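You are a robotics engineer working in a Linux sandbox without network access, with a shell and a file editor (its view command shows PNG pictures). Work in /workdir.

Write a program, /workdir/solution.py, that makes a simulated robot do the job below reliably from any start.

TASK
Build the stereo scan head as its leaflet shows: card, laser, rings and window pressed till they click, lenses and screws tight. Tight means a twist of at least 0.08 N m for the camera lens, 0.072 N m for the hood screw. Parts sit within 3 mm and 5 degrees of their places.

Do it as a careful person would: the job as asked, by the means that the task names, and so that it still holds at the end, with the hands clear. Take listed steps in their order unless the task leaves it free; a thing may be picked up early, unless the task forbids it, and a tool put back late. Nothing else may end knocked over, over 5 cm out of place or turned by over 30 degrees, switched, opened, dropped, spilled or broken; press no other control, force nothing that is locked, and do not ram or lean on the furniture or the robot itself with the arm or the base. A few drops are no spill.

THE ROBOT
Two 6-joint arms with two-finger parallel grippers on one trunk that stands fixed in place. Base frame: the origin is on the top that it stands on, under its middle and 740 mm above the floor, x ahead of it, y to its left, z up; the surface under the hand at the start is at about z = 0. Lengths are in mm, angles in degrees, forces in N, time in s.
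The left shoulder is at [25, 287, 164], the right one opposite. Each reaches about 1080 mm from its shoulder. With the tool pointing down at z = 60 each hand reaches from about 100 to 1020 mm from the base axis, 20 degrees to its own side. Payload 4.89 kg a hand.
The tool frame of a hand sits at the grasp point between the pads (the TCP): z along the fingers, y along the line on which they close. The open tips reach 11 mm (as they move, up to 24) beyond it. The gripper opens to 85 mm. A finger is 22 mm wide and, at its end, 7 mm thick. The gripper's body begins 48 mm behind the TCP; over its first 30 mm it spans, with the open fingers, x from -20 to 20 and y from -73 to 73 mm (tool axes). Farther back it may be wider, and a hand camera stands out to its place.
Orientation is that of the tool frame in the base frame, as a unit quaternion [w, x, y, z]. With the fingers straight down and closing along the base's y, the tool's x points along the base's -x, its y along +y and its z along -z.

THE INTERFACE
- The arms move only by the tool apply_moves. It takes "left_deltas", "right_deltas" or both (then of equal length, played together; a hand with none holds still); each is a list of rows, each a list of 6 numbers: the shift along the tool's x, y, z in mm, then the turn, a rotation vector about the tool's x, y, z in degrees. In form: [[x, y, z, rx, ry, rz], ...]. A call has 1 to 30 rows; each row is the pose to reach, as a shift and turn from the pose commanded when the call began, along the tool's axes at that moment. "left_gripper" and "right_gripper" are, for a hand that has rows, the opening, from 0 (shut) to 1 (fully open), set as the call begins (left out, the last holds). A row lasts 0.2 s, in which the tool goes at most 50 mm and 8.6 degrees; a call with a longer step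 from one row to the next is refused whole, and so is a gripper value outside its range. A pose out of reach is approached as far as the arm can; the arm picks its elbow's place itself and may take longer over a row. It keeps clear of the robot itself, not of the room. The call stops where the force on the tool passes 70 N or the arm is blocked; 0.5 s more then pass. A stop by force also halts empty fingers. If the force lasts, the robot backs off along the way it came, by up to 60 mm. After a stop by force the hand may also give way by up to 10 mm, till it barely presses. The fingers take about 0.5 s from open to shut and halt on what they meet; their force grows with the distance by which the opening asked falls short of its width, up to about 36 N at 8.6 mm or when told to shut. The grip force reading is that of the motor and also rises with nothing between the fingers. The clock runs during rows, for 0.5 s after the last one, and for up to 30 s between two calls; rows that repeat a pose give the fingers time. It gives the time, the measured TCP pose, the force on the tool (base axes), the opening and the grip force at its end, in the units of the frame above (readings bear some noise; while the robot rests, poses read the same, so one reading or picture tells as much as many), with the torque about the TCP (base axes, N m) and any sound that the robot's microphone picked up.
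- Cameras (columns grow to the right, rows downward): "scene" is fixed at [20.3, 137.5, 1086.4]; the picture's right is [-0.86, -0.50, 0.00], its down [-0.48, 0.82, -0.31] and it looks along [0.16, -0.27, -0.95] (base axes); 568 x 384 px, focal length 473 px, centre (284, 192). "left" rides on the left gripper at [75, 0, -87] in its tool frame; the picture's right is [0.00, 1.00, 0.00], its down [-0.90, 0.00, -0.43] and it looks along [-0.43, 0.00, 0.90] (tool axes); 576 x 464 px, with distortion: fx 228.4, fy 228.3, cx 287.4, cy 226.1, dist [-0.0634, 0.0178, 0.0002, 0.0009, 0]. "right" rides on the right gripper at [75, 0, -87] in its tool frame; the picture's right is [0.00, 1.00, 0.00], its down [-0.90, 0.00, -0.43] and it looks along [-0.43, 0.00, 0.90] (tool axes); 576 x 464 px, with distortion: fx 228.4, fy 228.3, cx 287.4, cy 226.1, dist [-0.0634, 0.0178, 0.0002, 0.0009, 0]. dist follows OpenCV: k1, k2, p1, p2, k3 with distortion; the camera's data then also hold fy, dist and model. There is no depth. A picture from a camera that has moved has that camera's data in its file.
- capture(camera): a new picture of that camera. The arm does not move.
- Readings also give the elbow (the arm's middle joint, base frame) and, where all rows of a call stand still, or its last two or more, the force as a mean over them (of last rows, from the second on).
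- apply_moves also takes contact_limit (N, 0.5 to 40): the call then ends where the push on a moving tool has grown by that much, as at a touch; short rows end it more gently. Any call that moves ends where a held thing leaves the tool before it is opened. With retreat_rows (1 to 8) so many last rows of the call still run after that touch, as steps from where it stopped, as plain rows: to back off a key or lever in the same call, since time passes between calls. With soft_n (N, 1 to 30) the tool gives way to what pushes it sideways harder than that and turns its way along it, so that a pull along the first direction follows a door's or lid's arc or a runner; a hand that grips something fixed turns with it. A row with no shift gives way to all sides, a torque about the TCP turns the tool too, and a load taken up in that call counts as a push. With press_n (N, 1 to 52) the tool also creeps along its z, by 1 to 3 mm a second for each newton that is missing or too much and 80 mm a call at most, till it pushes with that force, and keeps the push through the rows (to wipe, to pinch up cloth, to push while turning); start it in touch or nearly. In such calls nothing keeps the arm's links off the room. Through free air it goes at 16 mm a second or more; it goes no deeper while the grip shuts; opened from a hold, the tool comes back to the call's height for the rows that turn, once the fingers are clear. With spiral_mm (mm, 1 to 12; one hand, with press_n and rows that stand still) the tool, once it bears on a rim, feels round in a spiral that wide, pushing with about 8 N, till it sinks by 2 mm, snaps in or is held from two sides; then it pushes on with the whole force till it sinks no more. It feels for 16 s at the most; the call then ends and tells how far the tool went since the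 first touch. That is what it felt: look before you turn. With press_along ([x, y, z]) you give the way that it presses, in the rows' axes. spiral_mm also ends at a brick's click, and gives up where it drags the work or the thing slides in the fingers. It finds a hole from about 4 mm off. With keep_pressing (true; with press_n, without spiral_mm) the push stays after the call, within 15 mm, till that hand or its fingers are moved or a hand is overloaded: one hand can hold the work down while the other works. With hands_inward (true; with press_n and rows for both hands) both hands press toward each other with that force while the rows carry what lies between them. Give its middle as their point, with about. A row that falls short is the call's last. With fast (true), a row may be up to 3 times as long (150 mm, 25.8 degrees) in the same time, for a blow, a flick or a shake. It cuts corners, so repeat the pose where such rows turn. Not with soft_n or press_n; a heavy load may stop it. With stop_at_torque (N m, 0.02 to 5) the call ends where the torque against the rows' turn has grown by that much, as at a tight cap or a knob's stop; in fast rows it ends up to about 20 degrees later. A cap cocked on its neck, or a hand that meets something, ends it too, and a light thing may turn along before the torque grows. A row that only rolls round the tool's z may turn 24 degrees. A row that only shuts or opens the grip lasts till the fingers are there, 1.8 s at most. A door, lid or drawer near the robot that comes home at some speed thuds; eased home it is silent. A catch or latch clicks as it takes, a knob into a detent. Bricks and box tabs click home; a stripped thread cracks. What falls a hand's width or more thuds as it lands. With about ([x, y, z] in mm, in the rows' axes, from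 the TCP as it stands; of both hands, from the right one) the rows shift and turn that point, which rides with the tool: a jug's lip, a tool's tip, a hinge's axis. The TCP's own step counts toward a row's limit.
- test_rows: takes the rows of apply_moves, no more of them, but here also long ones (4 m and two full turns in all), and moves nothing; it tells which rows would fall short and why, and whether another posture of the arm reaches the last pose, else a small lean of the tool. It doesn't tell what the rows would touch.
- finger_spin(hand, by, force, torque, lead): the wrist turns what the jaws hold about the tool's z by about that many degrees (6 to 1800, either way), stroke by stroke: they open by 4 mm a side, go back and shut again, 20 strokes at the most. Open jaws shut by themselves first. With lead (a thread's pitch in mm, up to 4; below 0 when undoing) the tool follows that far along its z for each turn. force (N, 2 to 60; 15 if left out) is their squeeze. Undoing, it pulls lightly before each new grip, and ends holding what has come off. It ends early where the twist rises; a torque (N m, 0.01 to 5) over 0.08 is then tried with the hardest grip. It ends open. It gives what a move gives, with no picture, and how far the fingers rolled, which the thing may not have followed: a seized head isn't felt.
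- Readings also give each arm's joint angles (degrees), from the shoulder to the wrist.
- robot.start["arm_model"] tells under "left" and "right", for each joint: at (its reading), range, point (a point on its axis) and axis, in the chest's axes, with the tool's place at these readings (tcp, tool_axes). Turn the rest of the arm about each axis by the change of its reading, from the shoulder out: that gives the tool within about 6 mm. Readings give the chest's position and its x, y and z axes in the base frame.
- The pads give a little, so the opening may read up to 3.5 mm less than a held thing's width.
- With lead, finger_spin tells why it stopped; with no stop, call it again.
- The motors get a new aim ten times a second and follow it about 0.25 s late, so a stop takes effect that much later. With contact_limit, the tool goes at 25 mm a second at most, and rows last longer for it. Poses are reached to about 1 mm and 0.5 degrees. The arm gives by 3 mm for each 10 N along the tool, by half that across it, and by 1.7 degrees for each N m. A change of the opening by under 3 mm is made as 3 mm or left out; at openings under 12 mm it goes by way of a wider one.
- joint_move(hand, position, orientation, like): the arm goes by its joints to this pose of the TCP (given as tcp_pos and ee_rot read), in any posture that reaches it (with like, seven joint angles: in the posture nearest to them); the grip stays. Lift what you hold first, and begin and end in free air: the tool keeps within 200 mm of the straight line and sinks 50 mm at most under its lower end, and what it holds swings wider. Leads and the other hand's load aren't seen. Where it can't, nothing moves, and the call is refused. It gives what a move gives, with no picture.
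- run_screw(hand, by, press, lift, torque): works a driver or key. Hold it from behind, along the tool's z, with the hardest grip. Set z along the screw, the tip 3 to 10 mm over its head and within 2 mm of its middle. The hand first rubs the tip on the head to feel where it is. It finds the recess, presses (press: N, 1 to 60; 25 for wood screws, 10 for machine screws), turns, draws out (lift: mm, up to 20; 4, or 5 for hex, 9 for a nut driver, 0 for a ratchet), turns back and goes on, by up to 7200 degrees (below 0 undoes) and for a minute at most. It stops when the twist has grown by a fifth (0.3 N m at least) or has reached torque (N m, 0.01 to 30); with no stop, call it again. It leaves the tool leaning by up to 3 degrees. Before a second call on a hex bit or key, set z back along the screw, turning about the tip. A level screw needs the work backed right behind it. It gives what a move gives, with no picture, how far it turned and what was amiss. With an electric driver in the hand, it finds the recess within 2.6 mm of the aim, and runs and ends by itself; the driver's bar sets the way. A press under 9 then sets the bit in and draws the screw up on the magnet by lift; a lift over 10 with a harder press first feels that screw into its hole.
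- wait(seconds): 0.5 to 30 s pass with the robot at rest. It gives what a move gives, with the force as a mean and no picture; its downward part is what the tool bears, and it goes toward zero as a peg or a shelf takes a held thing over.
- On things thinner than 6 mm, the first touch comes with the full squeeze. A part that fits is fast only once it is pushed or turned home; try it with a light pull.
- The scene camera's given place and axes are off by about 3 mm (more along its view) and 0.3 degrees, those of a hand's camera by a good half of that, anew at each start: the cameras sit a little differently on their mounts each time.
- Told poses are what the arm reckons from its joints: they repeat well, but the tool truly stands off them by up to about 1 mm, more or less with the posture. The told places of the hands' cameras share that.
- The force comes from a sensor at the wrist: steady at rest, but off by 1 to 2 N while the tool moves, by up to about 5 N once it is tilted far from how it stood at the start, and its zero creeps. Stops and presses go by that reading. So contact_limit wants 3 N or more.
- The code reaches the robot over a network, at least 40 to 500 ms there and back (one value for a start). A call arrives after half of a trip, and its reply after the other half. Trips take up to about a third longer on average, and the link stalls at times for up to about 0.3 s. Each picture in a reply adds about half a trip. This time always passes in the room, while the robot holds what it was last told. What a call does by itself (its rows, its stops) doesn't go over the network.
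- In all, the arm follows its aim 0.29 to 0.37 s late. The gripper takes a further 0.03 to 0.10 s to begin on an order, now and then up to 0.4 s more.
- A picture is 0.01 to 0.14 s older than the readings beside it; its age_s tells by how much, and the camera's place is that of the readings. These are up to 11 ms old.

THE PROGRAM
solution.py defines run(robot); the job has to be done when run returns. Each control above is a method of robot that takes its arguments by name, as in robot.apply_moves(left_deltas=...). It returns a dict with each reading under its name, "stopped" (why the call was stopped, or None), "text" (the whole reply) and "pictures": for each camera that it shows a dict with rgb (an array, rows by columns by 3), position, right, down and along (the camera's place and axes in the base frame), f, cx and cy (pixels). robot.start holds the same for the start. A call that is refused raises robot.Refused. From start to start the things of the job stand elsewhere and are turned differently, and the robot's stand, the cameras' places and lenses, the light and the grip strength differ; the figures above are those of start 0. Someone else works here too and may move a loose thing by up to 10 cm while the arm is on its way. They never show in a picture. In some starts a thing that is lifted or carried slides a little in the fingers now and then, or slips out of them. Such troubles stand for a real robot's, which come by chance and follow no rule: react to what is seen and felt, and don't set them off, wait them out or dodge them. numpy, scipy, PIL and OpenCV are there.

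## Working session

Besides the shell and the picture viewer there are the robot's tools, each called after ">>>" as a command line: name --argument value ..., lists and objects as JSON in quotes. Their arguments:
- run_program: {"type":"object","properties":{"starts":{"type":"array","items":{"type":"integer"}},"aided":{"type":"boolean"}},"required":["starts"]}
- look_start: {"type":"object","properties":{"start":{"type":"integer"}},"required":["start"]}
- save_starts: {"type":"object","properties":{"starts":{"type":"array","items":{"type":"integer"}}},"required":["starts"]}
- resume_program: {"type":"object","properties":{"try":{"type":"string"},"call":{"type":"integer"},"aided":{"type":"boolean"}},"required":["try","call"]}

Start 0 reads:
clock: 0.0
left_tcp_pos: [539.2, 156.2, 282.8]
left_ee_rot: [0.0, 0.0, 1.0, 0.0]
left_ft_force: [0.0, 0.0, 0.0]
left_wrist_torque: [0.0, 0.0, 0.0]
left_width: 85.2
left_finger_force: 0.0
left_joint angles: [14.7, 5.9, 0.0, 93.2, 99.1, 90.0, 14.6]
left_elbow: [100.0, 401.9, 587.1]
right_tcp_pos: [520.3, -209.9, 299.0]
right_ee_rot: [-0.001, 0.0, 1.0, 0.0]
right_ft_force: [0.0, 0.0, 0.0]
right_wrist_torque: [0.0, 0.0, 0.0]
right_width: 85.2
right_finger_force: 0.1
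right_joint angles: [9.2, -0.1, 0.0, 97.1, 96.9, 90.0, 9.2]
right_elbow: [57.9, -412.9, 589.0]
chest position: [0.1, 0.1, 164.0]
chest axes: [[1.0, 0.0, 0.0], [0.0, 1.0, 0.0], [0.0, 0.0, 1.0]]
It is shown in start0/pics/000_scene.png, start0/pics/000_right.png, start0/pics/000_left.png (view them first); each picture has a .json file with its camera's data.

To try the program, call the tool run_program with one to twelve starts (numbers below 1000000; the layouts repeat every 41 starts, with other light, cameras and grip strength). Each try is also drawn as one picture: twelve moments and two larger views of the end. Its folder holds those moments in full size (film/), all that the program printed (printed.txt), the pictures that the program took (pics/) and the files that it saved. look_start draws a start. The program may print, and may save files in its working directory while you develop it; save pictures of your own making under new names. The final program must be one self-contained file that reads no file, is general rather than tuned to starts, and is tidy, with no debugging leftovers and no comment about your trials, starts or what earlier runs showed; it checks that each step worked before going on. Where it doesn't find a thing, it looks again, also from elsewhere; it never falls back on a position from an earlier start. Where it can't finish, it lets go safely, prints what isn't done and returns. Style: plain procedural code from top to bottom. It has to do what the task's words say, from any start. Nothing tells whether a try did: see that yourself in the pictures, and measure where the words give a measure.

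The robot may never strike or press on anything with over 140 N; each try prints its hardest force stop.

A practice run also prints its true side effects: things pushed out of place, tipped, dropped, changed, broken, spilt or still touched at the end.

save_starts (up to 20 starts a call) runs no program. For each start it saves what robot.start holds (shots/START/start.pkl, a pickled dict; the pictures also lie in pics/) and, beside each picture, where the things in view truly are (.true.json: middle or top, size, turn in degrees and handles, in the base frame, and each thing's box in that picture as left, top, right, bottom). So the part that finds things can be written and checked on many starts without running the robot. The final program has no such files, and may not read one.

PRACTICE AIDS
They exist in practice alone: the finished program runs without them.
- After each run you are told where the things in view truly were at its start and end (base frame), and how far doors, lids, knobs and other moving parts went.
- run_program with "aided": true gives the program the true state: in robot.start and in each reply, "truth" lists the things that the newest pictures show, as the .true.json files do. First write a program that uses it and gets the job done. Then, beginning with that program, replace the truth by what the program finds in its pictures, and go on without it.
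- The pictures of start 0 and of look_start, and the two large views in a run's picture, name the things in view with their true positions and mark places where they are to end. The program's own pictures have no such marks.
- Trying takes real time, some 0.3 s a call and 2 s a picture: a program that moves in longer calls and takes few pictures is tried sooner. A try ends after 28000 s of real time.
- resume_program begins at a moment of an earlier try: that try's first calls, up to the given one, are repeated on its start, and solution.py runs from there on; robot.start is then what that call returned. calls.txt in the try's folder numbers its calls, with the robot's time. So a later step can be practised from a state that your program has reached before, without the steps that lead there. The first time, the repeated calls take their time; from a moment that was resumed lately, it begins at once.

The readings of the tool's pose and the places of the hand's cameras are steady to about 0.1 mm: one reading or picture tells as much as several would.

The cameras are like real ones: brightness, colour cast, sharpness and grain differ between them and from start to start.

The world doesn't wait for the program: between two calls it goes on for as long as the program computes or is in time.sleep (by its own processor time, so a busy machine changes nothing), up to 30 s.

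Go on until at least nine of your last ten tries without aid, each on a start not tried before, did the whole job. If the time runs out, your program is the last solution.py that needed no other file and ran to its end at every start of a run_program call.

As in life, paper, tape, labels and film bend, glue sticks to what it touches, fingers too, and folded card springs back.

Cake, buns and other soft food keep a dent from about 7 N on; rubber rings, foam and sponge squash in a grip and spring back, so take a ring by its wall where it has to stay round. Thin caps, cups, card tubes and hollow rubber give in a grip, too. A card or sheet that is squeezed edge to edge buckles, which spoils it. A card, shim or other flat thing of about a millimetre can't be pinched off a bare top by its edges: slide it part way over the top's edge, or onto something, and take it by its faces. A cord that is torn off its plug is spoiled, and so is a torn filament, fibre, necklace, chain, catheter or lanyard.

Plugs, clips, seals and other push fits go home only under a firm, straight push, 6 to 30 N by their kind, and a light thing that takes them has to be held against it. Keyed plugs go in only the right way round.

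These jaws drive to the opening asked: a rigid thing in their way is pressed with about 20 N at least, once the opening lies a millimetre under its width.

```bash
cd /workdir; ls -laR . | head -50; cat start0/pics/*.json; nproc; free -g; python3 -c "import cv2, scipy, numpy; print(cv2.__version__, scipy.__version__, numpy.__version__)"
```

```text
.:
total 16
drwxr-xr-x  4 agent agent 4096 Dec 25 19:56 .
drwxr-xr-x 22 root  root  4096 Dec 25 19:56 ..
drwxr-xr-x  2 agent agent 4096 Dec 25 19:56 pics
drwxr-xr-x  3 agent agent 4096 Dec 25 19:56 start0

./pics:
total 8
drwxr-xr-x 2 agent agent 4096 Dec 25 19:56 .
drwxr-xr-x 4 agent agent 4096 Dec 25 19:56 ..

./start0:
total 12
drwxr-xr-x 3 agent agent 4096 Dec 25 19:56 .
drwxr-xr-x 4 agent agent 4096 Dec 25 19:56 ..
drwxr-xr-x 2 agent agent 4096 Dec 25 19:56 pics

./start0/pics:
total 1132
drwxr-xr-x 2 agent agent   4096 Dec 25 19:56 .
drwxr-xr-x 3 agent agent   4096 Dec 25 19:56 ..
-rw-r--r-- 1 agent agent    269 Jan  1  1970 000_left.json
-rw-r--r-- 1 agent agent 347810 Jan  1  1970 000_left.png
-rw-r--r-- 1 agent agent    270 Jan  1  1970 000_right.json
-rw-r--r-- 1 agent agent 379218 Jan  1  1970 000_right.png
-rw-r--r-- 1 agent agent    193 Jan  1  1970 000_scene.json
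-rw-r--r-- 1 agent agent 408720 Jan  1  1970 000_scene.png
{"position": [464.7, 155.8, 370.0], "right": [0.0001, 1.0, 0.0005], "down": [0.9031, -0.0004, 0.4294], "along": [0.4294, 0.0004, -0.9031], "f": 228.4, "cx": 287.4, "cy": 226.1, "fy": 228.3, "dist": [-0.0634, 0.0178, 0.0002, 0.0009, 0], "model": "radial", "age_s": 0.04}{"position": [445.0, -210.4, 385.7], "right": [0.0001, 1.0, 0.0002], "down": [0.9035, -0.0002, 0.4287], "along": [0.4287, 0.0001, -0.9035], "f": 228.4, "cx": 287.4, "cy": 226.1, "fy": 228.3, "dist": [-0.0634, 0.0178, 0.0002, 0.0009, 0], "model": "radial", "age_s": 0.03}{"position": [20.3, 137.5, 1086.4], "right": [-0.864, -0.5035, 0.0], "down": [-0.4784, 0.8208, -0.3122], "along": [0.1572, -0.2698, -0.95], "f": 473.1, "cx": 284.0, "cy": 192.0, "age_s": 0.083}2
               total        used        free      shared  buff/cache   available
Mem:               3           0           3           0           0           3
Swap:              0           0           0
4.12.0 1.16.1 2.3.5
```

View /workdir/start0/pics/000_scene.png

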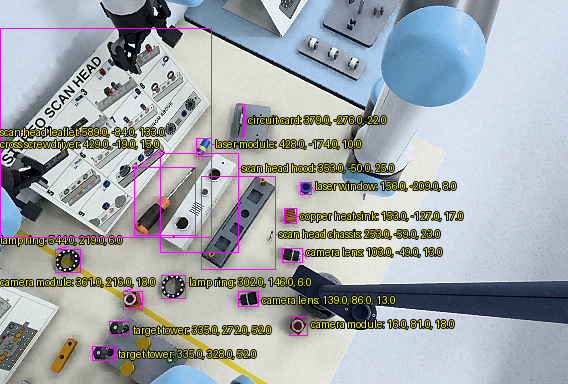

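View /workdir/start0/pics/000_right.png

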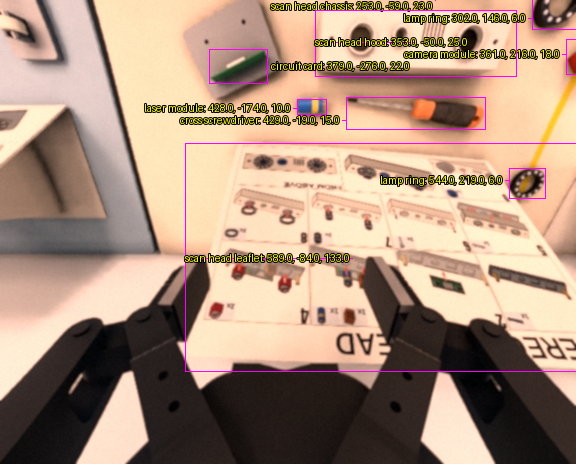

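View /workdir/start0/pics/000_left.png

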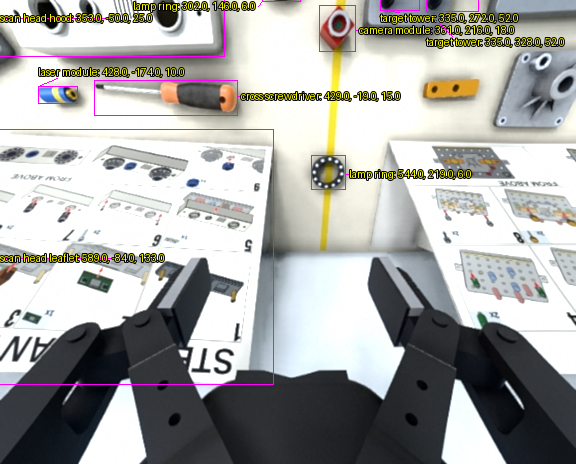

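>>> save_starts --starts '[0,1,2,3,4,5,6,7,8,9,10,11,12,13,14,15,16,17,18,19]'

```text
shots/0: start.pkl, pics/000_scene.true.json, pics/000_right.true.json, pics/000_left.true.json
shots/1: start.pkl, pics/000_scene.true.json, pics/000_right.true.json, pics/000_left.true.json
shots/2: start.pkl, pics/000_scene.true.json, pics/000_right.true.json, pics/000_left.true.json
shots/3: start.pkl, pics/000_scene.true.json, pics/000_right.true.json, pics/000_left.true.json
shots/4: start.pkl, pics/000_scene.true.json, pics/000_right.true.json, pics/000_left.true.json
shots/5: start.pkl, pics/000_scene.true.json, pics/000_right.true.json, pics/000_left.true.json
shots/6: start.pkl, pics/000_scene.true.json, pics/000_right.true.json, pics/000_left.true.json
shots/7: start.pkl, pics/000_scene.true.json, pics/000_right.true.json, pics/000_left.true.json
shots/8: start.pkl, pics/000_scene.true.json, pics/000_right.true.json, pics/000_left.true.json
shots/9: start.pkl, pics/000_scene.true.json, pics/000_right.true.json, pics/000_left.true.json
shots/10: start.pkl, pics/000_scene.true.json, pics/000_right.true.json, pics/000_left.true.json
shots/11: start.pkl, pics/000_scene.true.json, pics/000_right.true.json, pics/000_left.true.json
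shots/12: start.pkl, pics/000_scene.true.json, pics/000_right.true.json, pics/000_left.true.json
shots/13: start.pkl, pics/000_scene.true.json, pics/000_right.true.json, pics/000_left.true.json
shots/14: start.pkl, pics/000_scene.true.json, pics/000_right.true.json, pics/000_left.true.json
shots/15: start.pkl, pics/000_scene.true.json, pics/000_right.true.json, pics/000_left.true.json
shots/16: start.pkl, pics/000_scene.true.json, pics/000_right.true.json, pics/000_left.true.json
shots/17: start.pkl, pics/000_scene.true.json, pics/000_right.true.json, pics/000_left.true.json
shots/18: start.pkl, pics/000_scene.true.json, pics/000_right.true.json, pics/000_left.true.json
shots/19: start.pkl, pics/000_scene.true.json, pics/000_right.true.json, pics/000_left.true.json
```

```bash
cd /workdir; ls -R shots/0; cat shots/0/pics/000_scene.true.json; echo; python3 -c "
import pickle
s=pickle.load(open('shots/0/start.pkl','rb'))
for k,v in s.items():
    if k=='pictures':
        for c,p in v.items(): print(c,{a:(b if a!='rgb' else b.shape) for a,b in p.items()})
    else: print(k,':',v)
"
```

```text
shots/0:
pics
start.pkl

shots/0/pics:
000_left.json
000_left.png
000_left.true.json
000_right.json
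000_right.png
000_right.true.json
000_scene.json
000_scene.png
000_scene.true.json
{"time_s": 0.0, "things": [{"name": "scan head chassis", "centre": [253.0, -59.0, 23.0], "size": [234.0, 58.0, 46.0], "yaw": -92.0, "tilt": 0, "foot_top_z": [0.0, 46.0], "box": [201, 176, 275, 269]}, {"name": "copper heat sink", "centre": [153.0, -127.0, 17.0], "size": [25.0, 25.0, 34.0], "yaw": 129.0, "tilt": 0, "foot_top_z": [0.0, 34.0], "box": [284, 208, 296, 223]}, {"name": "camera module", "centre": [16.0, 81.0, 18.0], "size": [29.0, 29.0, 36.0], "yaw": 173.0, "tilt": 0, "foot_top_z": [0.0, 36.0], "box": [289, 316, 307, 335]}, {"name": "camera module", "centre": [361.0, 216.0, 18.0], "size": [29.0, 29.0, 36.0], "yaw": 138.0, "tilt": 0, "foot_top_z": [0.0, 36.0], "box": [123, 291, 142, 309]}, {"name": "scan head hood", "centre": [353.0, -50.0, 25.0], "size": [234.0, 58.0, 49.0], "yaw": -90.0, "tilt": 0, "foot_top_z": [0.0, 49.0], "box": [160, 153, 238, 252]}, {"name": "circuit card", "centre": [379.0, -276.0, 22.0], "size": [80.0, 6.0, 37.0], "yaw": -68.0, "tilt": 2, "foot_top_z": [4.0, 41.0], "box": [237, 104, 244, 136]}, {"name": "laser module", "centre": [428.0, -174.0, 10.0], "size": [20.0, 20.0, 42.0], "yaw": 91.0, "tilt": 90, "foot_top_z": [0.0, 20.0], "box": [196, 138, 211, 156]}, {"name": "camera lens", "centre": [139.0, 86.0, 13.0], "size": [27.0, 27.0, 41.0], "yaw": 40.0, "tilt": 87, "foot_top_z": [-1.0, 28.0], "box": [238, 291, 258, 306]}, {"name": "camera lens", "centre": [103.0, -49.0, 13.0], "size": [27.0, 27.0, 41.0], "yaw": -162.0, "tilt": 87, "foot_top_z": [-1.0, 28.0], "box": [282, 248, 302, 262]}, {"name": "lamp ring", "centre": [302.0, 146.0, 6.0], "size": [52.0, 52.0, 12.0], "yaw": -112.0, "tilt": 0, "foot_top_z": [0.0, 12.0], "box": [161, 275, 185, 298]}, {"name":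 "lamp ring", "centre": [544.0, 219.0, 6.0], "size": [52.0, 52.0, 12.0], "yaw": -63.0, "tilt": 0, "foot_top_z": [0.0, 12.0], "box": [55, 249, 80, 272]}, {"name": "laser window", "centre": [156.0, -209.0, 8.0], "size": [27.0, 27.0, 15.0], "yaw": -72.0, "tilt": 0, "foot_top_z": [0.0, 15.0], "box": [300, 182, 311, 194]}, {"name": "scan head leaflet", "centre": [589.0, -84.0, 133.0], "size": [420.0, 193.0, 265.0], "yaw": -94.0, "tilt": 0, "foot_top_z": [0.0, 265.0], "box": [0, 28, 211, 237]}, {"name": "target tower", "centre": [335.0, 272.0, 52.0], "size": [30.0, 26.0, 81.0], "yaw": -90.0, "tilt": 0, "foot_top_z": [11.0, 92.0], "box": [109, 321, 129, 334]}, {"name": "cross screwdriver", "centre": [429.0, -19.0, 15.0], "size": [204.0, 34.0, 31.0], "yaw": -96.0, "tilt": 0, "foot_top_z": [0.0, 31.0], "handles": [[435.0, 37.0, 15.0]], "box": [134, 167, 195, 235]}, {"name": "target tower", "centre": [335.0, 328.0, 52.0], "size": [30.0, 26.0, 81.0], "yaw": -90.0, "tilt": 0, "foot_top_z": [11.0, 92.0], "box": [92, 346, 114, 360]}]}
stopped : None
text : clock: 0.0
left_tcp_pos: [539.2, 156.2, 282.8]
left_ee_rot: [0.0, 0.0, 1.0, 0.0]
left_ft_force: [0.0, 0.0, 0.0]
left_wrist_torque: [0.0, 0.0, 0.0]
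left_width: 85.2
left_finger_force: 0.0
left_joint angles: [14.7, 5.9, 0.0, 93.2, 99.1, 90.0, 14.6]
left_elbow: [100.0, 401.9, 587.1]
right_tcp_pos: [520.3, -209.9, 299.0]
right_ee_rot: [-0.001, 0.0, 1.0, 0.0]
right_ft_force: [0.0, 0.0, 0.0]
right_wrist_torque: [0.0, 0.0, 0.0]
right_width: 85.2
right_finger_force: 0.1
right_joint angles: [9.2, -0.1, 0.0, 97.1, 96.9, 90.0, 9.2]
right_elbow: [57.9, -412.9, 589.0]
chest position: [0.1, 0.1, 164.0]
chest axes: [[1.0, 0.0, 0.0], [0.0, 1.0, 0.0], [0.0, 0.0, 1.0]]
clock : 0.0
left_tcp_pos : [539.2, 156.2, 282.8]
left_ee_rot : [0.0, 0.0, 1.0, 0.0]
left_ft_force : [0.0, 0.0, 0.0]
left_wrist_torque : [0.0, 0.0, 0.0]
left_width : 85.2
left_finger_force : 0.0
left_joint angles : [14.7, 5.9, 0.0, 93.2, 99.1, 90.0, 14.6]
left_elbow : [100.0, 401.9, 587.1]
right_tcp_pos : [520.3, -209.9, 299.0]
right_ee_rot : [-0.001, 0.0, 1.0, 0.0]
right_ft_force : [0.0, 0.0, 0.0]
right_wrist_torque : [0.0, 0.0, 0.0]
right_width : 85.2
right_finger_force : 0.1
right_joint angles : [9.2, -0.1, 0.0, 97.1, 96.9, 90.0, 9.2]
right_elbow : [57.9, -412.9, 589.0]
chest position : [0.1, 0.1, 164.0]
chest axes : [[1.0, 0.0, 0.0], [0.0, 1.0, 0.0], [0.0, 0.0, 1.0]]
scene {'position': array([  20.3,  137.5, 1086.4]), 'right': array([-0.864 , -0.5035,  0.    ]), 'down': array([-0.4784,  0.8208, -0.3122]), 'along': array([ 0.1572, -0.2698, -0.95  ]), 'f': 473.1, 'cx': 284.0, 'cy': 192.0, 'age_s': 0.083, 'rgb': (384, 568, 3)}
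right {'position': array([ 445. , -210.4,  385.7]), 'right': array([1.e-04, 1.e+00, 2.e-04]), 'down': array([ 9.035e-01, -2.000e-04,  4.287e-01]), 'along': array([ 4.287e-01,  1.000e-04, -9.035e-01]), 'f': 228.4, 'cx': 287.4, 'cy': 226.1, 'fy': 228.3, 'dist': array([-0.0634,  0.0178,  0.0002,  0.0009,  0.    ]), 'model': 'radial', 'age_s': 0.03, 'rgb': (464, 576, 3)}
left {'position': array([464.7, 155.8, 370. ]), 'right': array([1.e-04, 1.e+00, 5.e-04]), 'down': array([ 9.031e-01, -4.000e-04,  4.294e-01]), 'along': array([ 4.294e-01,  4.000e-04, -9.031e-01]), 'f': 228.4, 'cx': 287.4, 'cy': 226.1, 'fy': 228.3, 'dist': array([-0.0634,  0.0178,  0.0002,  0.0009,  0.    ]), 'model': 'radial', 'age_s': 0.04, 'rgb': (464, 576, 3)}
arm_model : {'left': {'at': [14.66, 5.87, 0.0, 93.24, 99.07, 90.0, 14.63], 'range': [[-170.0, 170.0], [-95.0, 112.0], [0.0, 0.0], [2.0, 164.0], [-66.0, 273.0], [-170.0, 170.0], [-175.0, 175.0]], 'point': [[60.0, 420.0, 0.0], [25.1, 286.5, 0.0], [25.1, 286.5, 0.0], [100.3, 402.2, 422.8], [474.7, 304.3, 360.8], [442.6, 181.4, 360.8], [539.3, 156.1, 260.7]], 'axis': [[0.0, 0.0, -1.0], [0.253, 0.9675, 0.0], [0.0, 0.0, 0.0], [0.253, 0.9675, 0.0], [-0.253, -0.9675, 0.0], [0.9675, -0.253, -0.0006], [0.0006, -0.0001, 1.0]], 'slides': [False, False, False, False, False, False, False], 'tcp': [539.2, 156.2, 118.7], 'tool_axes': [[-1.0, 0.0004, 0.0006], [0.0004, 1.0, 0.0001], [-0.0006, 0.0001, -1.0]]}, 'right': {'at': [9.21, -0.07, 0.0, 97.07, 96.9, 90.0, 9.23], 'range': [[-170.0, 170.0], [-95.0, 112.0], [0.0, 0.0], [2.0, 164.0], [-66.0, 273.0], [-170.0, 170.0], [-175.0, 175.0]], 'point': [[60.0, -420.0, 0.0], [37.9, -283.8, 0.0], [37.9, -283.8, 0.0], [58.3, -413.2, 425.0], [442.4, -350.9, 377.3], [422.1, -225.5, 377.3], [520.6, -209.5, 277.1]], 'axis': [[0.0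, 0.0, 1.0], [-0.1601, 0.9871, 0.0], [0.0, 0.0, 0.0], [-0.1601, 0.9871, 0.0], [0.1601, -0.9871, 0.0], [-0.9871, -0.1601, 0.0017], [-0.0016, -0.0003, -1.0]], 'slides': [False, False, False, False, False, False, False], 'tcp': [520.4, -209.6, 135.1], 'tool_axes': [[-1.0, 0.0002, 0.0016], [0.0002, 1.0, -0.0003], [-0.0016, -0.0003, -1.0]]}}
```

```bash
cd /workdir; mkdir -p v; python3 -c "
import cv2,numpy as np
ims=[cv2.imread(f'shots/{i}/pics/000_scene.png') for i in range(6)]
cv2.imwrite('v/s6.png',np.vstack([np.hstack(ims[0:3]),np.hstack(ims[3:6])]))
cv2.imwrite('v/s0.png',cv2.resize(ims[0],None,fx=3,fy=3,interpolation=cv2.INTER_CUBIC))
"
python3 -c "
import json
for i in range(20):
    print(i)
    seen={}
    for c in ['scene','left','right']:
        for t in json.load(open(f'shots/{i}/pics/000_{c}.true.json'))['things']:
            seen[(t['name'],tuple(t['centre']))]=t
    for k in sorted(seen): t=seen[k]; print('   ',t['name'],t['centre'],t['size'],t['yaw'],t['tilt'])
" | head -150
```

```text
0
    camera lens [103.0, -49.0, 13.0] [27.0, 27.0, 41.0] -162.0 87
    camera lens [139.0, 86.0, 13.0] [27.0, 27.0, 41.0] 40.0 87
    camera module [16.0, 81.0, 18.0] [29.0, 29.0, 36.0] 173.0 0
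    camera module [361.0, 216.0, 18.0] [29.0, 29.0, 36.0] 138.0 0
    circuit card [379.0, -276.0, 22.0] [80.0, 6.0, 37.0] -68.0 2
    copper heat sink [153.0, -127.0, 17.0] [25.0, 25.0, 34.0] 129.0 0
    cross screwdriver [429.0, -19.0, 15.0] [204.0, 34.0, 31.0] -96.0 0
    lamp ring [302.0, 146.0, 6.0] [52.0, 52.0, 12.0] -112.0 0
    lamp ring [544.0, 219.0, 6.0] [52.0, 52.0, 12.0] -63.0 0
    laser module [428.0, -174.0, 10.0] [20.0, 20.0, 42.0] 91.0 90
    laser window [156.0, -209.0, 8.0] [27.0, 27.0, 15.0] -72.0 0
    scan head chassis [253.0, -59.0, 23.0] [234.0, 58.0, 46.0] -92.0 0
    scan head hood [353.0, -50.0, 25.0] [234.0, 58.0, 49.0] -90.0 0
    scan head leaflet [589.0, -84.0, 133.0] [420.0, 193.0, 265.0] -94.0 0
    target tower [335.0, 272.0, 52.0] [30.0, 26.0, 81.0] -90.0 0
    target tower [335.0, 328.0, 52.0] [30.0, 26.0, 81.0] -90.0 0
1
    camera lens [149.0, 38.0, 13.0] [27.0, 27.0, 41.0] 108.0 87
    camera lens [237.0, 102.0, 13.0] [27.0, 27.0, 41.0] 133.0 87
    camera module [87.0, 192.0, 18.0] [29.0, 29.0, 36.0] 111.0 0
    camera module [105.0, 110.0, 18.0] [29.0, 29.0, 36.0] 29.0 0
    circuit card [362.0, -271.0, 22.0] [80.0, 6.0, 37.0] -59.0 2
    copper heat sink [241.0, 10.0, 17.0] [25.0, 25.0, 34.0] -95.0 0
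    cross screwdriver [448.0, -26.0, 15.0] [204.0, 34.0, 31.0] -86.0 0
    hood screw [425.0, -171.0, 3.0] [9.0, 9.0, 26.0] -144.0 83
    lamp ring [339.0, 198.0, 6.0] [52.0, 52.0, 12.0] 19.0 0
    lamp ring [417.0, 130.0, 6.0] [52.0, 52.0, 12.0] 180.0 0
    laser module [509.0, -312.0, 10.0] [20.0, 20.0, 42.0] 177.0 90
    laser window [188.0, -210.0, 8.0] [27.0, 27.0, 15.0] -94.0 0
    scan head chassis [188.0, -75.0, 23.0] [234.0, 58.0, 46.0] 174.0 0
    scan head hood [360.0, -63.0, 25.0] [234.0, 58.0, 49.0] -92.0 0
    scan head leaflet [592.0, -56.0, 133.0] [420.0, 193.0, 265.0] -91.0 0
    target tower [335.0, 272.0, 52.0] [30.0, 26.0, 81.0] -90.0 0
2
    camera lens [166.0, -136.0, 13.0] [27.0, 27.0, 41.0] -151.0 87
    camera lens [459.0, 220.0, 13.0] [27.0, 27.0, 41.0] 56.0 87
    camera module [204.0, 95.0, 18.0] [29.0, 29.0, 36.0] -24.0 0
    camera module [259.0, 144.0, 18.0] [29.0, 29.0, 36.0] -13.0 0
    circuit card [370.0, -302.0, 22.0] [80.0, 6.0, 37.0] -61.0 2
    copper heat sink [189.0, -51.0, 17.0] [25.0, 25.0, 34.0] 49.0 0
    cross screwdriver [454.0, -78.0, 15.0] [204.0, 34.0, 31.0] -88.0 0
    lamp ring [102.0, 196.0, 6.0] [52.0, 52.0, 12.0] 74.0 0
    lamp ring [355.0, 100.0, 6.0] [52.0, 52.0, 12.0] -58.0 0
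    laser module [222.0, -471.0, 10.0] [20.0, 20.0, 42.0] -45.0 90
    laser window [221.0, -252.0, 8.0] [27.0, 27.0, 15.0] -77.0 0
    scan head chassis [274.0, -80.0, 23.0] [234.0, 58.0, 46.0] -86.0 0
    scan head hood [354.0, -79.0, 25.0] [234.0, 58.0, 49.0] -90.0 0
    scan head leaflet [596.0, -133.0, 133.0] [420.0, 193.0, 265.0] -89.0 0
    target tower [335.0, 222.0, 52.0] [30.0, 26.0, 81.0] -90.0 0
    turntable leaflet [517.0, -815.0, 133.0] [420.0, 193.0, 265.0] -90.0 0
3
    camera lens [154.0, 222.0, 13.0] [27.0, 27.0, 41.0] 80.0 87
    camera lens [219.0, 189.0, 13.0] [27.0, 27.0, 41.0] -17.0 87
    camera module [118.0, -113.0, 18.0] [29.0, 29.0, 36.0] 3.0 0
    camera module [127.0, 142.0, 18.0] [29.0, 29.0, 36.0] 43.0 0
    circuit card [380.0, -259.0, 22.0] [80.0, 6.0, 37.0] -69.0 2
    copper heat sink [331.0, -368.0, 17.0] [25.0, 25.0, 34.0] -27.0 0
    cross screwdriver [437.0, -58.0, 15.0] [204.0, 34.0, 31.0] -93.0 0
    lamp ring [354.0, 137.0, 6.0] [52.0, 52.0, 12.0] -89.0 0
    lamp ring [407.0, 267.0, 6.0] [52.0, 52.0, 12.0] 101.0 0
    laser module [117.0, -273.0, 10.0] [20.0, 20.0, 42.0] 40.0 90
    laser window [161.0, 21.0, 8.0] [27.0, 27.0, 15.0] -22.0 0
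    roller [333.0, -565.0, 27.0] [26.0, 24.0, 24.0] 0.0 7
    scan head chassis [271.0, 11.0, 23.0] [234.0, 58.0, 46.0] 90.0 0
    scan head hood [361.0, -25.0, 25.0] [234.0, 58.0, 49.0] -88.0 0
    scan head leaflet [587.0, -52.0, 133.0] [420.0, 193.0, 265.0] -90.0 0
    target tower [335.0, 272.0, 52.0] [30.0, 26.0, 81.0] -90.0 0
4
    camera lens [186.0, 18.0, 13.0] [27.0, 27.0, 41.0] -100.0 87
    camera lens [435.0, 132.0, 13.0] [27.0, 27.0, 41.0] -32.0 87
    camera module [124.0, 126.0, 18.0] [29.0, 29.0, 36.0] -16.0 0
    camera module [167.0, 218.0, 18.0] [29.0, 29.0, 36.0] 79.0 0
    card and screw holder [358.0, -307.0, 8.0] [110.0, 90.0, 16.0] -99.0 0
    circuit card [380.0, -310.0, 22.0] [80.0, 6.0, 37.0] -99.0 2
    copper heat sink [287.0, -419.0, 17.0] [25.0, 25.0, 34.0] -25.0 0
    cross screwdriver [427.0, -93.0, 15.0] [204.0, 34.0, 31.0] -88.0 0
    lamp ring [289.0, 137.0, 6.0] [52.0, 52.0, 12.0] -122.0 0
    lamp ring [430.0, 272.0, 6.0] [52.0, 52.0, 12.0] -165.0 0
    laser module [217.0, -251.0, 10.0] [20.0, 20.0, 42.0] -117.0 90
    laser window [112.0, -18.0, 8.0] [27.0, 27.0, 15.0] 125.0 0
    scan head chassis [264.0, -53.0, 23.0] [234.0, 58.0, 46.0] -90.0 0
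    scan head hood [347.0, -53.0, 25.0] [234.0, 58.0, 49.0] -95.0 0
    scan head leaflet [574.0, -53.0, 133.0] [420.0, 193.0, 265.0] -91.0 0
    set-up leaflet [592.0, 520.0, 133.0] [420.0, 193.0, 265.0] -90.0 0
5
    camera lens [222.0, 204.0, 13.0] [27.0, 27.0, 41.0] 155.0 87
    camera module [183.0, -63.0, 18.0] [29.0, 29.0, 36.0] -57.0 0
    camera module [407.0, 70.0, 18.0] [29.0, 29.0, 36.0] -104.0 0
    card and screw holder [362.0, -274.0, 8.0] [110.0, 90.0, 16.0] -94.0 0
    circuit card [385.0, -276.0, 22.0] [80.0, 6.0, 37.0] -94.0 2
    cross screwdriver [423.0, -68.0, 15.0] [204.0, 34.0, 31.0] -91.0 0
    hood screw [361.0, 20.0, 3.0] [9.0, 9.0, 26.0] 12.0 83
    hood screw [452.0, -195.0, 3.0] [9.0, 9.0, 26.0] 145.0 83
    lamp ring [316.0, 138.0, 6.0] [52.0, 52.0, 12.0] -110.0 0
    lamp ring [341.0, -78.0, 6.0] [52.0, 52.0, 12.0] 87.0 0
    laser module [216.0, -296.0, 10.0] [20.0, 20.0, 42.0] 163.0 90
    laser window [313.0, -403.0, 8.0] [27.0, 27.0, 15.0] -64.0 0
    roller [333.0, -565.0, 27.0] [26.0, 24.0, 24.0] 0.0 7
    scan head chassis [258.0, -50.0, 23.0] [234.0, 58.0, 46.0] -90.0 0
    scan head leaflet [580.0, 43.0, 133.0] [420.0, 193.0, 265.0] -89.0 0
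    target tower [335.0, 272.0, 52.0] [30.0, 26.0, 81.0] -90.0 0
6
    camera lens [281.0, 175.0, 13.0] [27.0, 27.0, 41.0] -71.0 87
    camera lens [516.0, 207.0, 13.0] [27.0, 27.0, 41.0] 32.0 87
    camera module [141.0, -73.0, 18.0] [29.0, 29.0, 36.0] -102.0 0
    camera module [342.0, 186.0, 18.0] [29.0, 29.0, 36.0] -68.0 0
    card and screw holder [377.0, -296.0, 8.0] [110.0, 90.0, 16.0] -105.0 0
    circuit card [398.0, -302.0, 22.0] [80.0, 6.0, 37.0] -105.0 2
    cross screwdriver [431.0, -39.0, 15.0] [204.0, 34.0, 31.0] -91.0 0
    lamp ring [120.0, 92.0, 6.0] [52.0, 52.0, 12.0] 75.0 0
    lamp ring [427.0, 128.0, 6.0] [52.0, 52.0, 12.0] 85.0 0
    laser module [214.0, -307.0, 10.0] [20.0, 20.0, 42.0] -175.0 90
    laser window [128.0, -167.0, 8.0] [27.0, 27.0, 15.0] 42.0 0
    scan head chassis [267.0, -60.0, 23.0] [234.0, 58.0, 46.0] -95.0 0
    scan head hood [364.0, -32.0, 25.0] [234.0, 58.0, 49.0] -90.0 0
    scan head leaflet [581.0, -93.0, 133.0] [420.0, 193.0, 265.0] -94.0 0
    target tower [335.0, 272.0, 52.0] [30.0, 26.0, 81.0] -90.0 0
    turntable leaflet [517.0, -765.0, 133.0] [420.0, 193.0, 265.0] -90.0 0
7
    camera lens [174.0, 110.0, 13.0] [27.0, 27.0, 41.0] -43.0 87
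    camera lens [247.0, 61.0, 13.0] [27.0, 27.0, 41.0] -19.0 87
    camera module [109.0, 127.0, 18.0] [29.0, 29.0, 36.0] -126.0 0
    camera module [269.0, 187.0, 18.0] [29.0, 29.0, 36.0] 11.0 0
    circuit card [367.0, -314.0, 22.0] [80.0, 6.0, 37.0] -77.0 2
    copper heat sink [127.0, -211.0, 17.0] [25.0, 25.0, 34.0] -84.0 0
    hood screw [450.0, -316.0, 3.0] [9.0, 9.0, 26.0] 23.0 83
    lamp ring [430.0, 69.0, 6.0] [52.0, 52.0, 12.0] 1.0 0
    lamp ring [440.0, 262.0, 6.0] [52.0, 52.0, 12.0] 128.0 0
    laser module [172.0, 11.0, 10.0] [20.0, 20.0, 42.0] 104.0 90
    laser window [242.0, -219.0, 8.0] [27.0, 27.0, 15.0] 174.0 0
    scan head chassis [176.0, -68.0, 23.0] [234.0, 58.0, 46.0] 1.0 0
    scan head hood [344.0, -51.0, 25.0] [234.0, 58.0, 49.0] -87.0 0
    scan head leaflet [596.0, -77.0, 133.0] [420.0, 193.0, 265.0] -89.0 0
    target tower [335.0, 272.0, 52.0] [30.0, 26.0, 81.0] -90.0 0
    target tower [335.0, 328.0, 52.0] [30.0, 26.0, 81.0] -90.0 0
8
    camera lens [116.0, -101.0, 13.0] [27.0, 27.0, 41.0] -50.0 87
    camera lens [279.0, -256.0, 13.0] [27.0, 27.0, 41.0] 112.0 87
    camera module [191.0, -19.0, 18.0] [29.0, 29.0, 36.0] 64.0 0
    camera module [248.0, 71.0, 18.0] [29.0, 29.0, 36.0] -16.0 0
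    circuit card [435.0, -304.0, 22.0] [80.0, 6.0, 37.0] -89.0 2
    copper heat sink [88.0, -236.0, 17.0] [25.0, 25.0, 34.0] 144.0 0
    cross screwdriver [496.0, -64.0, 15.0] [204.0, 34.0, 31.0] -82.0 0
    hood screw [511.0, -300.0, 3.0] [9.0, 9.0, 26.0] -179.0 83
    hood screw [526.0, -360.0, 3.0] [9.0, 9.0, 26.0] -134.0 83
    lamp ring [128.0, 69.0, 6.0] [52.0, 52.0, 12.0] 146.0 0
    lamp ring [535.0, 195.0, 6.0] [52.0, 52.0, 12.0] -47.0 0
    laser module [500.0, -240.0, 10.0] [20.0, 20.0, 42.0] 157.0 90
    laser window [246.0, -193.0, 8.0] [27.0, 27.0, 15.0] -149.0 0Exception ignored on flushing sys.stdout:
BrokenPipeError: [Errno 32] Broken pipe
```

View /workdir/v/s6.png

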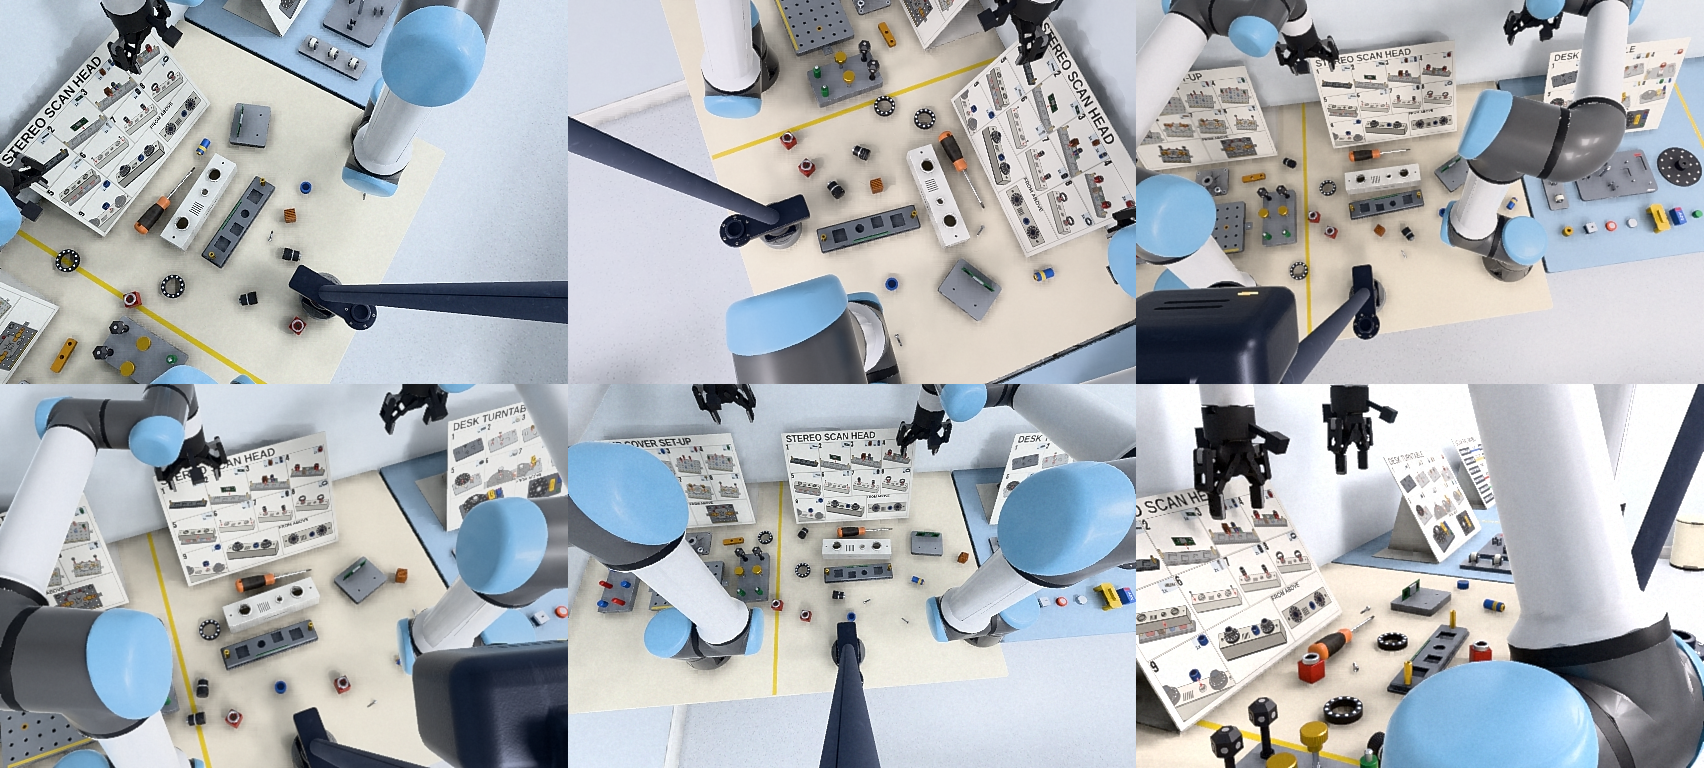

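View /workdir/v/s0.png

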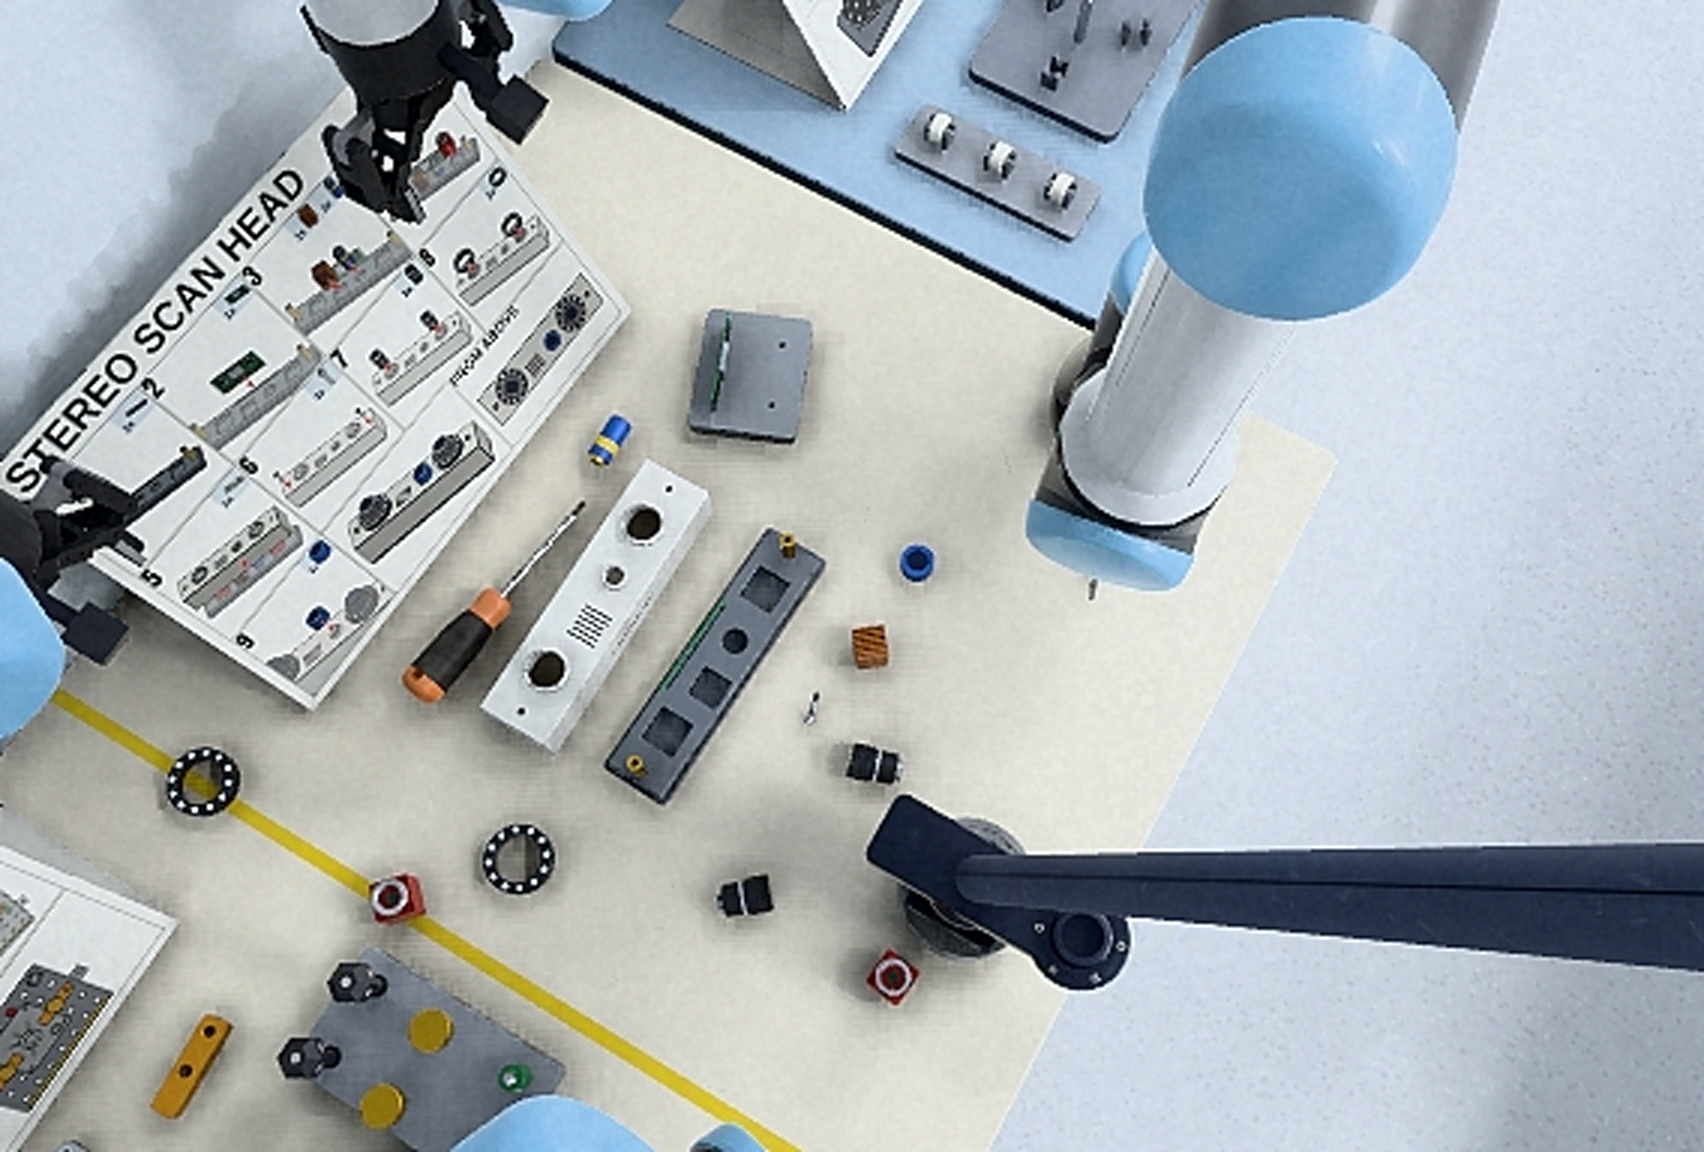

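```bash
cd /workdir; mkdir -p dev; cat > dev/base0.py <<'EOF'
import numpy as np, cv2, os, json, pickle, time
from scipy.spatial.transform import Rotation as Rot
np.set_printoptions(precision=2, suppress=True, linewidth=160)
S = {}
def note(r):
    for k, v in r.items():
        S[k] = v
    return r
def pose(h):
    q = S[h + '_ee_rot']
    return np.array(S[h + '_tcp_pos'], float), Rot.from_quat([q[1], q[2], q[3], q[0]]).as_matrix()
DOWN = np.diag([-1., 1, -1])
def rz(a): return Rot.from_euler('z', a, degrees=True).as_matrix()
def ry(a): return Rot.from_euler('y', a, degrees=True).as_matrix()
def rx(a): return Rot.from_euler('x', a, degrees=True).as_matrix()
CMD = {}
def move(robot, h, p, R=None, grip=None, step=45, astep=8, **kw):
    p0, R0 = CMD[h]
    p = np.array(p, float)
    if R is None: R = R0
    d = R0.T @ (p - p0); w = Rot.from_matrix(R0.T @ R).as_rotvec(degrees=True)
    n = max(1, int(np.ceil(max(np.linalg.norm(d) / step, np.linalg.norm(w) / astep))))
    rows = [list(d * i / n) + list(w * i / n) for i in range(1, n + 1)]
    a = {h + '_deltas': rows}
    if grip is not None: a[h + '_gripper'] = grip
    r = note(robot.apply_moves(**a, **kw))
    CMD[h] = (p, R)
    if r['stopped']:
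        print('STOP', r['stopped']); CMD[h] = pose(h)
    return r
def init(robot):
    note(robot.start)
    for h in ('left', 'right'): CMD[h] = pose(h)
EOF
cat > dev/e1.py <<'EOF'
def run(robot):
    init(robot)
    print(os.getcwd(), os.listdir('.'), os.path.exists('/workdir/dev'))
    print(dir(robot))
    r=move(robot,'left',[400,300,300])
    print(r['text']); print(r.keys(), list(r['pictures'].keys()))
    R = ry(-35) @ DOWN
    n=np.array([0.866,0,-0.5])
    r=move(robot,'right',[420,-84,260],R)
    print(r['text'])
    r=robot.capture(camera='right'); print(r.keys(), r['text'])
    for (cx,cz) in [(610,205),(560,120),(520,60)]:
        for y in (60,-40,-140,-240):
            c=np.array([cx,y,cz])-n*165
            p=c-R@np.array([75,0,-87])
            r=move(robot,'right',p,R)
            print(p,S['right_tcp_pos'],S['clock'])
            robot.capture(camera='right')
EOF
cat dev/base0.py dev/e1.py > solution.py
```

```text
(no output)
```

>>> run_program --starts '[0]'

```text
start 0: the program ran to its end; ended at 27 s after 27 calls; force stops 0; side effects: none; picture: runs/002_start0/film.png
truly, at the start (base frame, mm): scan head chassis middle [253.0, -59.0, 23.0], turned -92.0 degrees; copper heat sink middle [153.0, -127.0, 17.0], turned 129.0 degrees; camera module middle [16.0, 81.0, 18.0], turned 173.0 degrees; camera module middle [361.0, 216.0, 18.0], turned 138.0 degrees; scan head hood middle [353.0, -50.0, 25.0], turned -90.0 degrees; circuit card middle [379.0, -276.0, 22.0], turned -68.0 degrees; laser module middle [428.0, -174.0, 10.0], turned 91.0 degrees; camera lens middle [139.0, 86.0, 13.0], turned 40.0 degrees; camera lens middle [103.0, -49.0, 13.0], turned -162.0 degrees; lamp ring middle [302.0, 146.0, 6.0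], turned -112.0 degrees; lamp ring middle [544.0, 219.0, 6.0], turned -63.0 degrees; laser window middle [156.0, -209.0, 8.0], turned -72.0 degrees; scan head leaflet middle [589.0, -84.0, 133.0], turned -94.0 degrees; target tower middle [335.0, 272.0, 52.0], turned -90.0 degrees; cross screwdriver middle [429.0, -19.0, 15.0], turned -96.0 degrees; target tower middle [335.0, 328.0, 52.0], turned -90.0 degrees
truly, at the end (base frame, mm): scan head chassis middle [253.0, -59.0, 23.0], turned -92.0 degrees; copper heat sink middle [153.0, -127.0, 17.0], turned 129.0 degrees; camera module middle [16.0, 81.0, 18.0], turned 173.0 degrees; camera module middle [361.0, 216.0, 18.0], turned 138.0 degrees; scan head hood middle [353.0, -50.0, 25.0], turned -90.0 degrees; circuit card middle [379.0, -276.0, 22.0], turned -68.0 degrees; laser module middle [428.0, -174.0, 10.0], turned 91.0 degrees; camera lens middle [139.0, 86.0, 13.0], turned 40.0 degrees; camera lens middle [103.0, -49.0, 13.0], turned -162.0 degrees; lamp ring middle [302.0, 146.0, 6.0], turned -112.0 degrees; lamp ring middle [544.0, 219.0, 6.0], turned -63.0 degrees; laser window middle [156.0, -209.0, 8.0], turned -72.0 degrees; card and screw holder middle [358.0, -284.0, 8.0], turned -68.0 degrees; scan head leaflet middle [589.0, -84.0, 133.0], turned -94.0 degrees; target tower middle [335.0, 272.0, 52.0], turned -90.0 degrees; target tower middle [335.0, 328.0, 52.0], turned -90.0 degrees
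rce: [-0.1, 0.2, 0.5]
left_wrist_torque: [0.0, -0.02, -0.01]
left_width: 85.2
left_finger_force: 0.0
left_joint angles: [-2.5, -21.8, 0.0, 114.3, 92.7, 89.8, -2.6]
left_elbow: [-97.1, 406.0, 559.1]
right_tcp_pos: [520.3, -209.8, 298.9]
right_ee_rot: [-0.001, 0.0, 1.0, 0.0]
right_ft_force: [0.3, 0.1, 0.0]
right_wrist_torque: [-0.02, 0.05, 0.0]
right_width: 85.2
right_finger_force: 0.2
right_joint angles: [9.2, -0.1, 0.0, 97.1, 96.9, 90.0, 9.2]
right_elbow: [57.9, -412.9, 589.0]
left joints allow a turn about the tool's z of: [170.0, -170.0]
chest position: [0.1, 0.1, 164.0]
chest axes: [[1.0, 0.0001, 0.0], [-0.0001, 1.0, 0.0], [0.0, 0.0, 1.0]]
dict_keys(['stopped', 'text', 'clock', 'left_tcp_pos', 'left_ee_rot', 'left_ft_force', 'left_wrist_torque', 'left_width', 'left_finger_force', 'left_joint angles', 'left_elbow', 'right_tcp_pos', 'right_ee_rot', 'right_ft_force', 'right_wrist_torque', 'right_width', 'right_finger_force', 'right_joint angles', 'right_elbow', "left joints allow a turn about the tool's z of", 'chest position', 'chest axes', 'pictures']) []
clock: 3.5
left_tcp_pos: [400.2, 299.8, 299.8]
left_ee_rot: [-0.001, 0.0, 1.0, 0.0]
left_ft_force: [0.0, 0.2, 0.4]
left_wrist_torque: [0.0, -0.03, -0.01]
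left_width: 85.2
left_finger_force: 0.0
left_joint angles: [-2.3, -21.6, 0.0, 114.1, 92.5, 90.0, -2.3]
left_elbow: [-96.0, 407.0, 558.8]
right_tcp_pos: [420.5, -83.4, 260.2]
right_ee_rot: [0.302, -0.001, 0.953, 0.0]
right_ft_force: [-0.6, 0.0, -2.4]
right_wrist_torque: [0.06, -0.29, -0.03]
right_width: 85.2
right_finger_force: 0.0
right_joint angles: [37.3, -7.8, 0.0, 124.5, 146.1, 110.4, 31.7]
right_elbow: [10.0, -449.1, 585.1]
right joints allow a turn about the tool's z of: [140.0, -200.0]
chest position: [0.1, 0.1, 164.0]
chest axes: [[1.0, 0.0, 0.0], [0.0, 1.0, 0.0], [0.0, 0.0, 1.0]]
dict_keys(['stopped', 'text', 'taken', 'pictures']) taken
[578.45  60.   259.25] [578.0, 60.5, 259.3] 5.5
[578.45 -40.   259.25] [578.3, -40.1, 259.3] 7.1
[ 578.45 -140.    259.25] [578.8, -139.8, 259.5] 8.7
[ 578.45 -240.    259.25] [578.5, -239.9, 259.3] 10.5
[528.45  60.   174.25] [528.6, 60.6, 174.4] 13.3
[528.45 -40.   174.25] [528.2, -39.8, 174.4] 14.9
[ 528.45 -140.    174.25] [528.5, -140.3, 174.7] 16.5
[ 528.45 -240.    174.25] [528.6, -239.5, 174.4] 18.1
[488.45  60.   114.25] [488.9, 59.6, 114.3] 21.4
[488.45 -40.   114.25] [489.0, -39.4, 114.4] 23.8
[ 488.45 -140.    114.25] [488.5, -139.6, 114.5] 25.4
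[ 488.45 -240.    114.25] [488.4, -239.6, 114.6] 27.1
```

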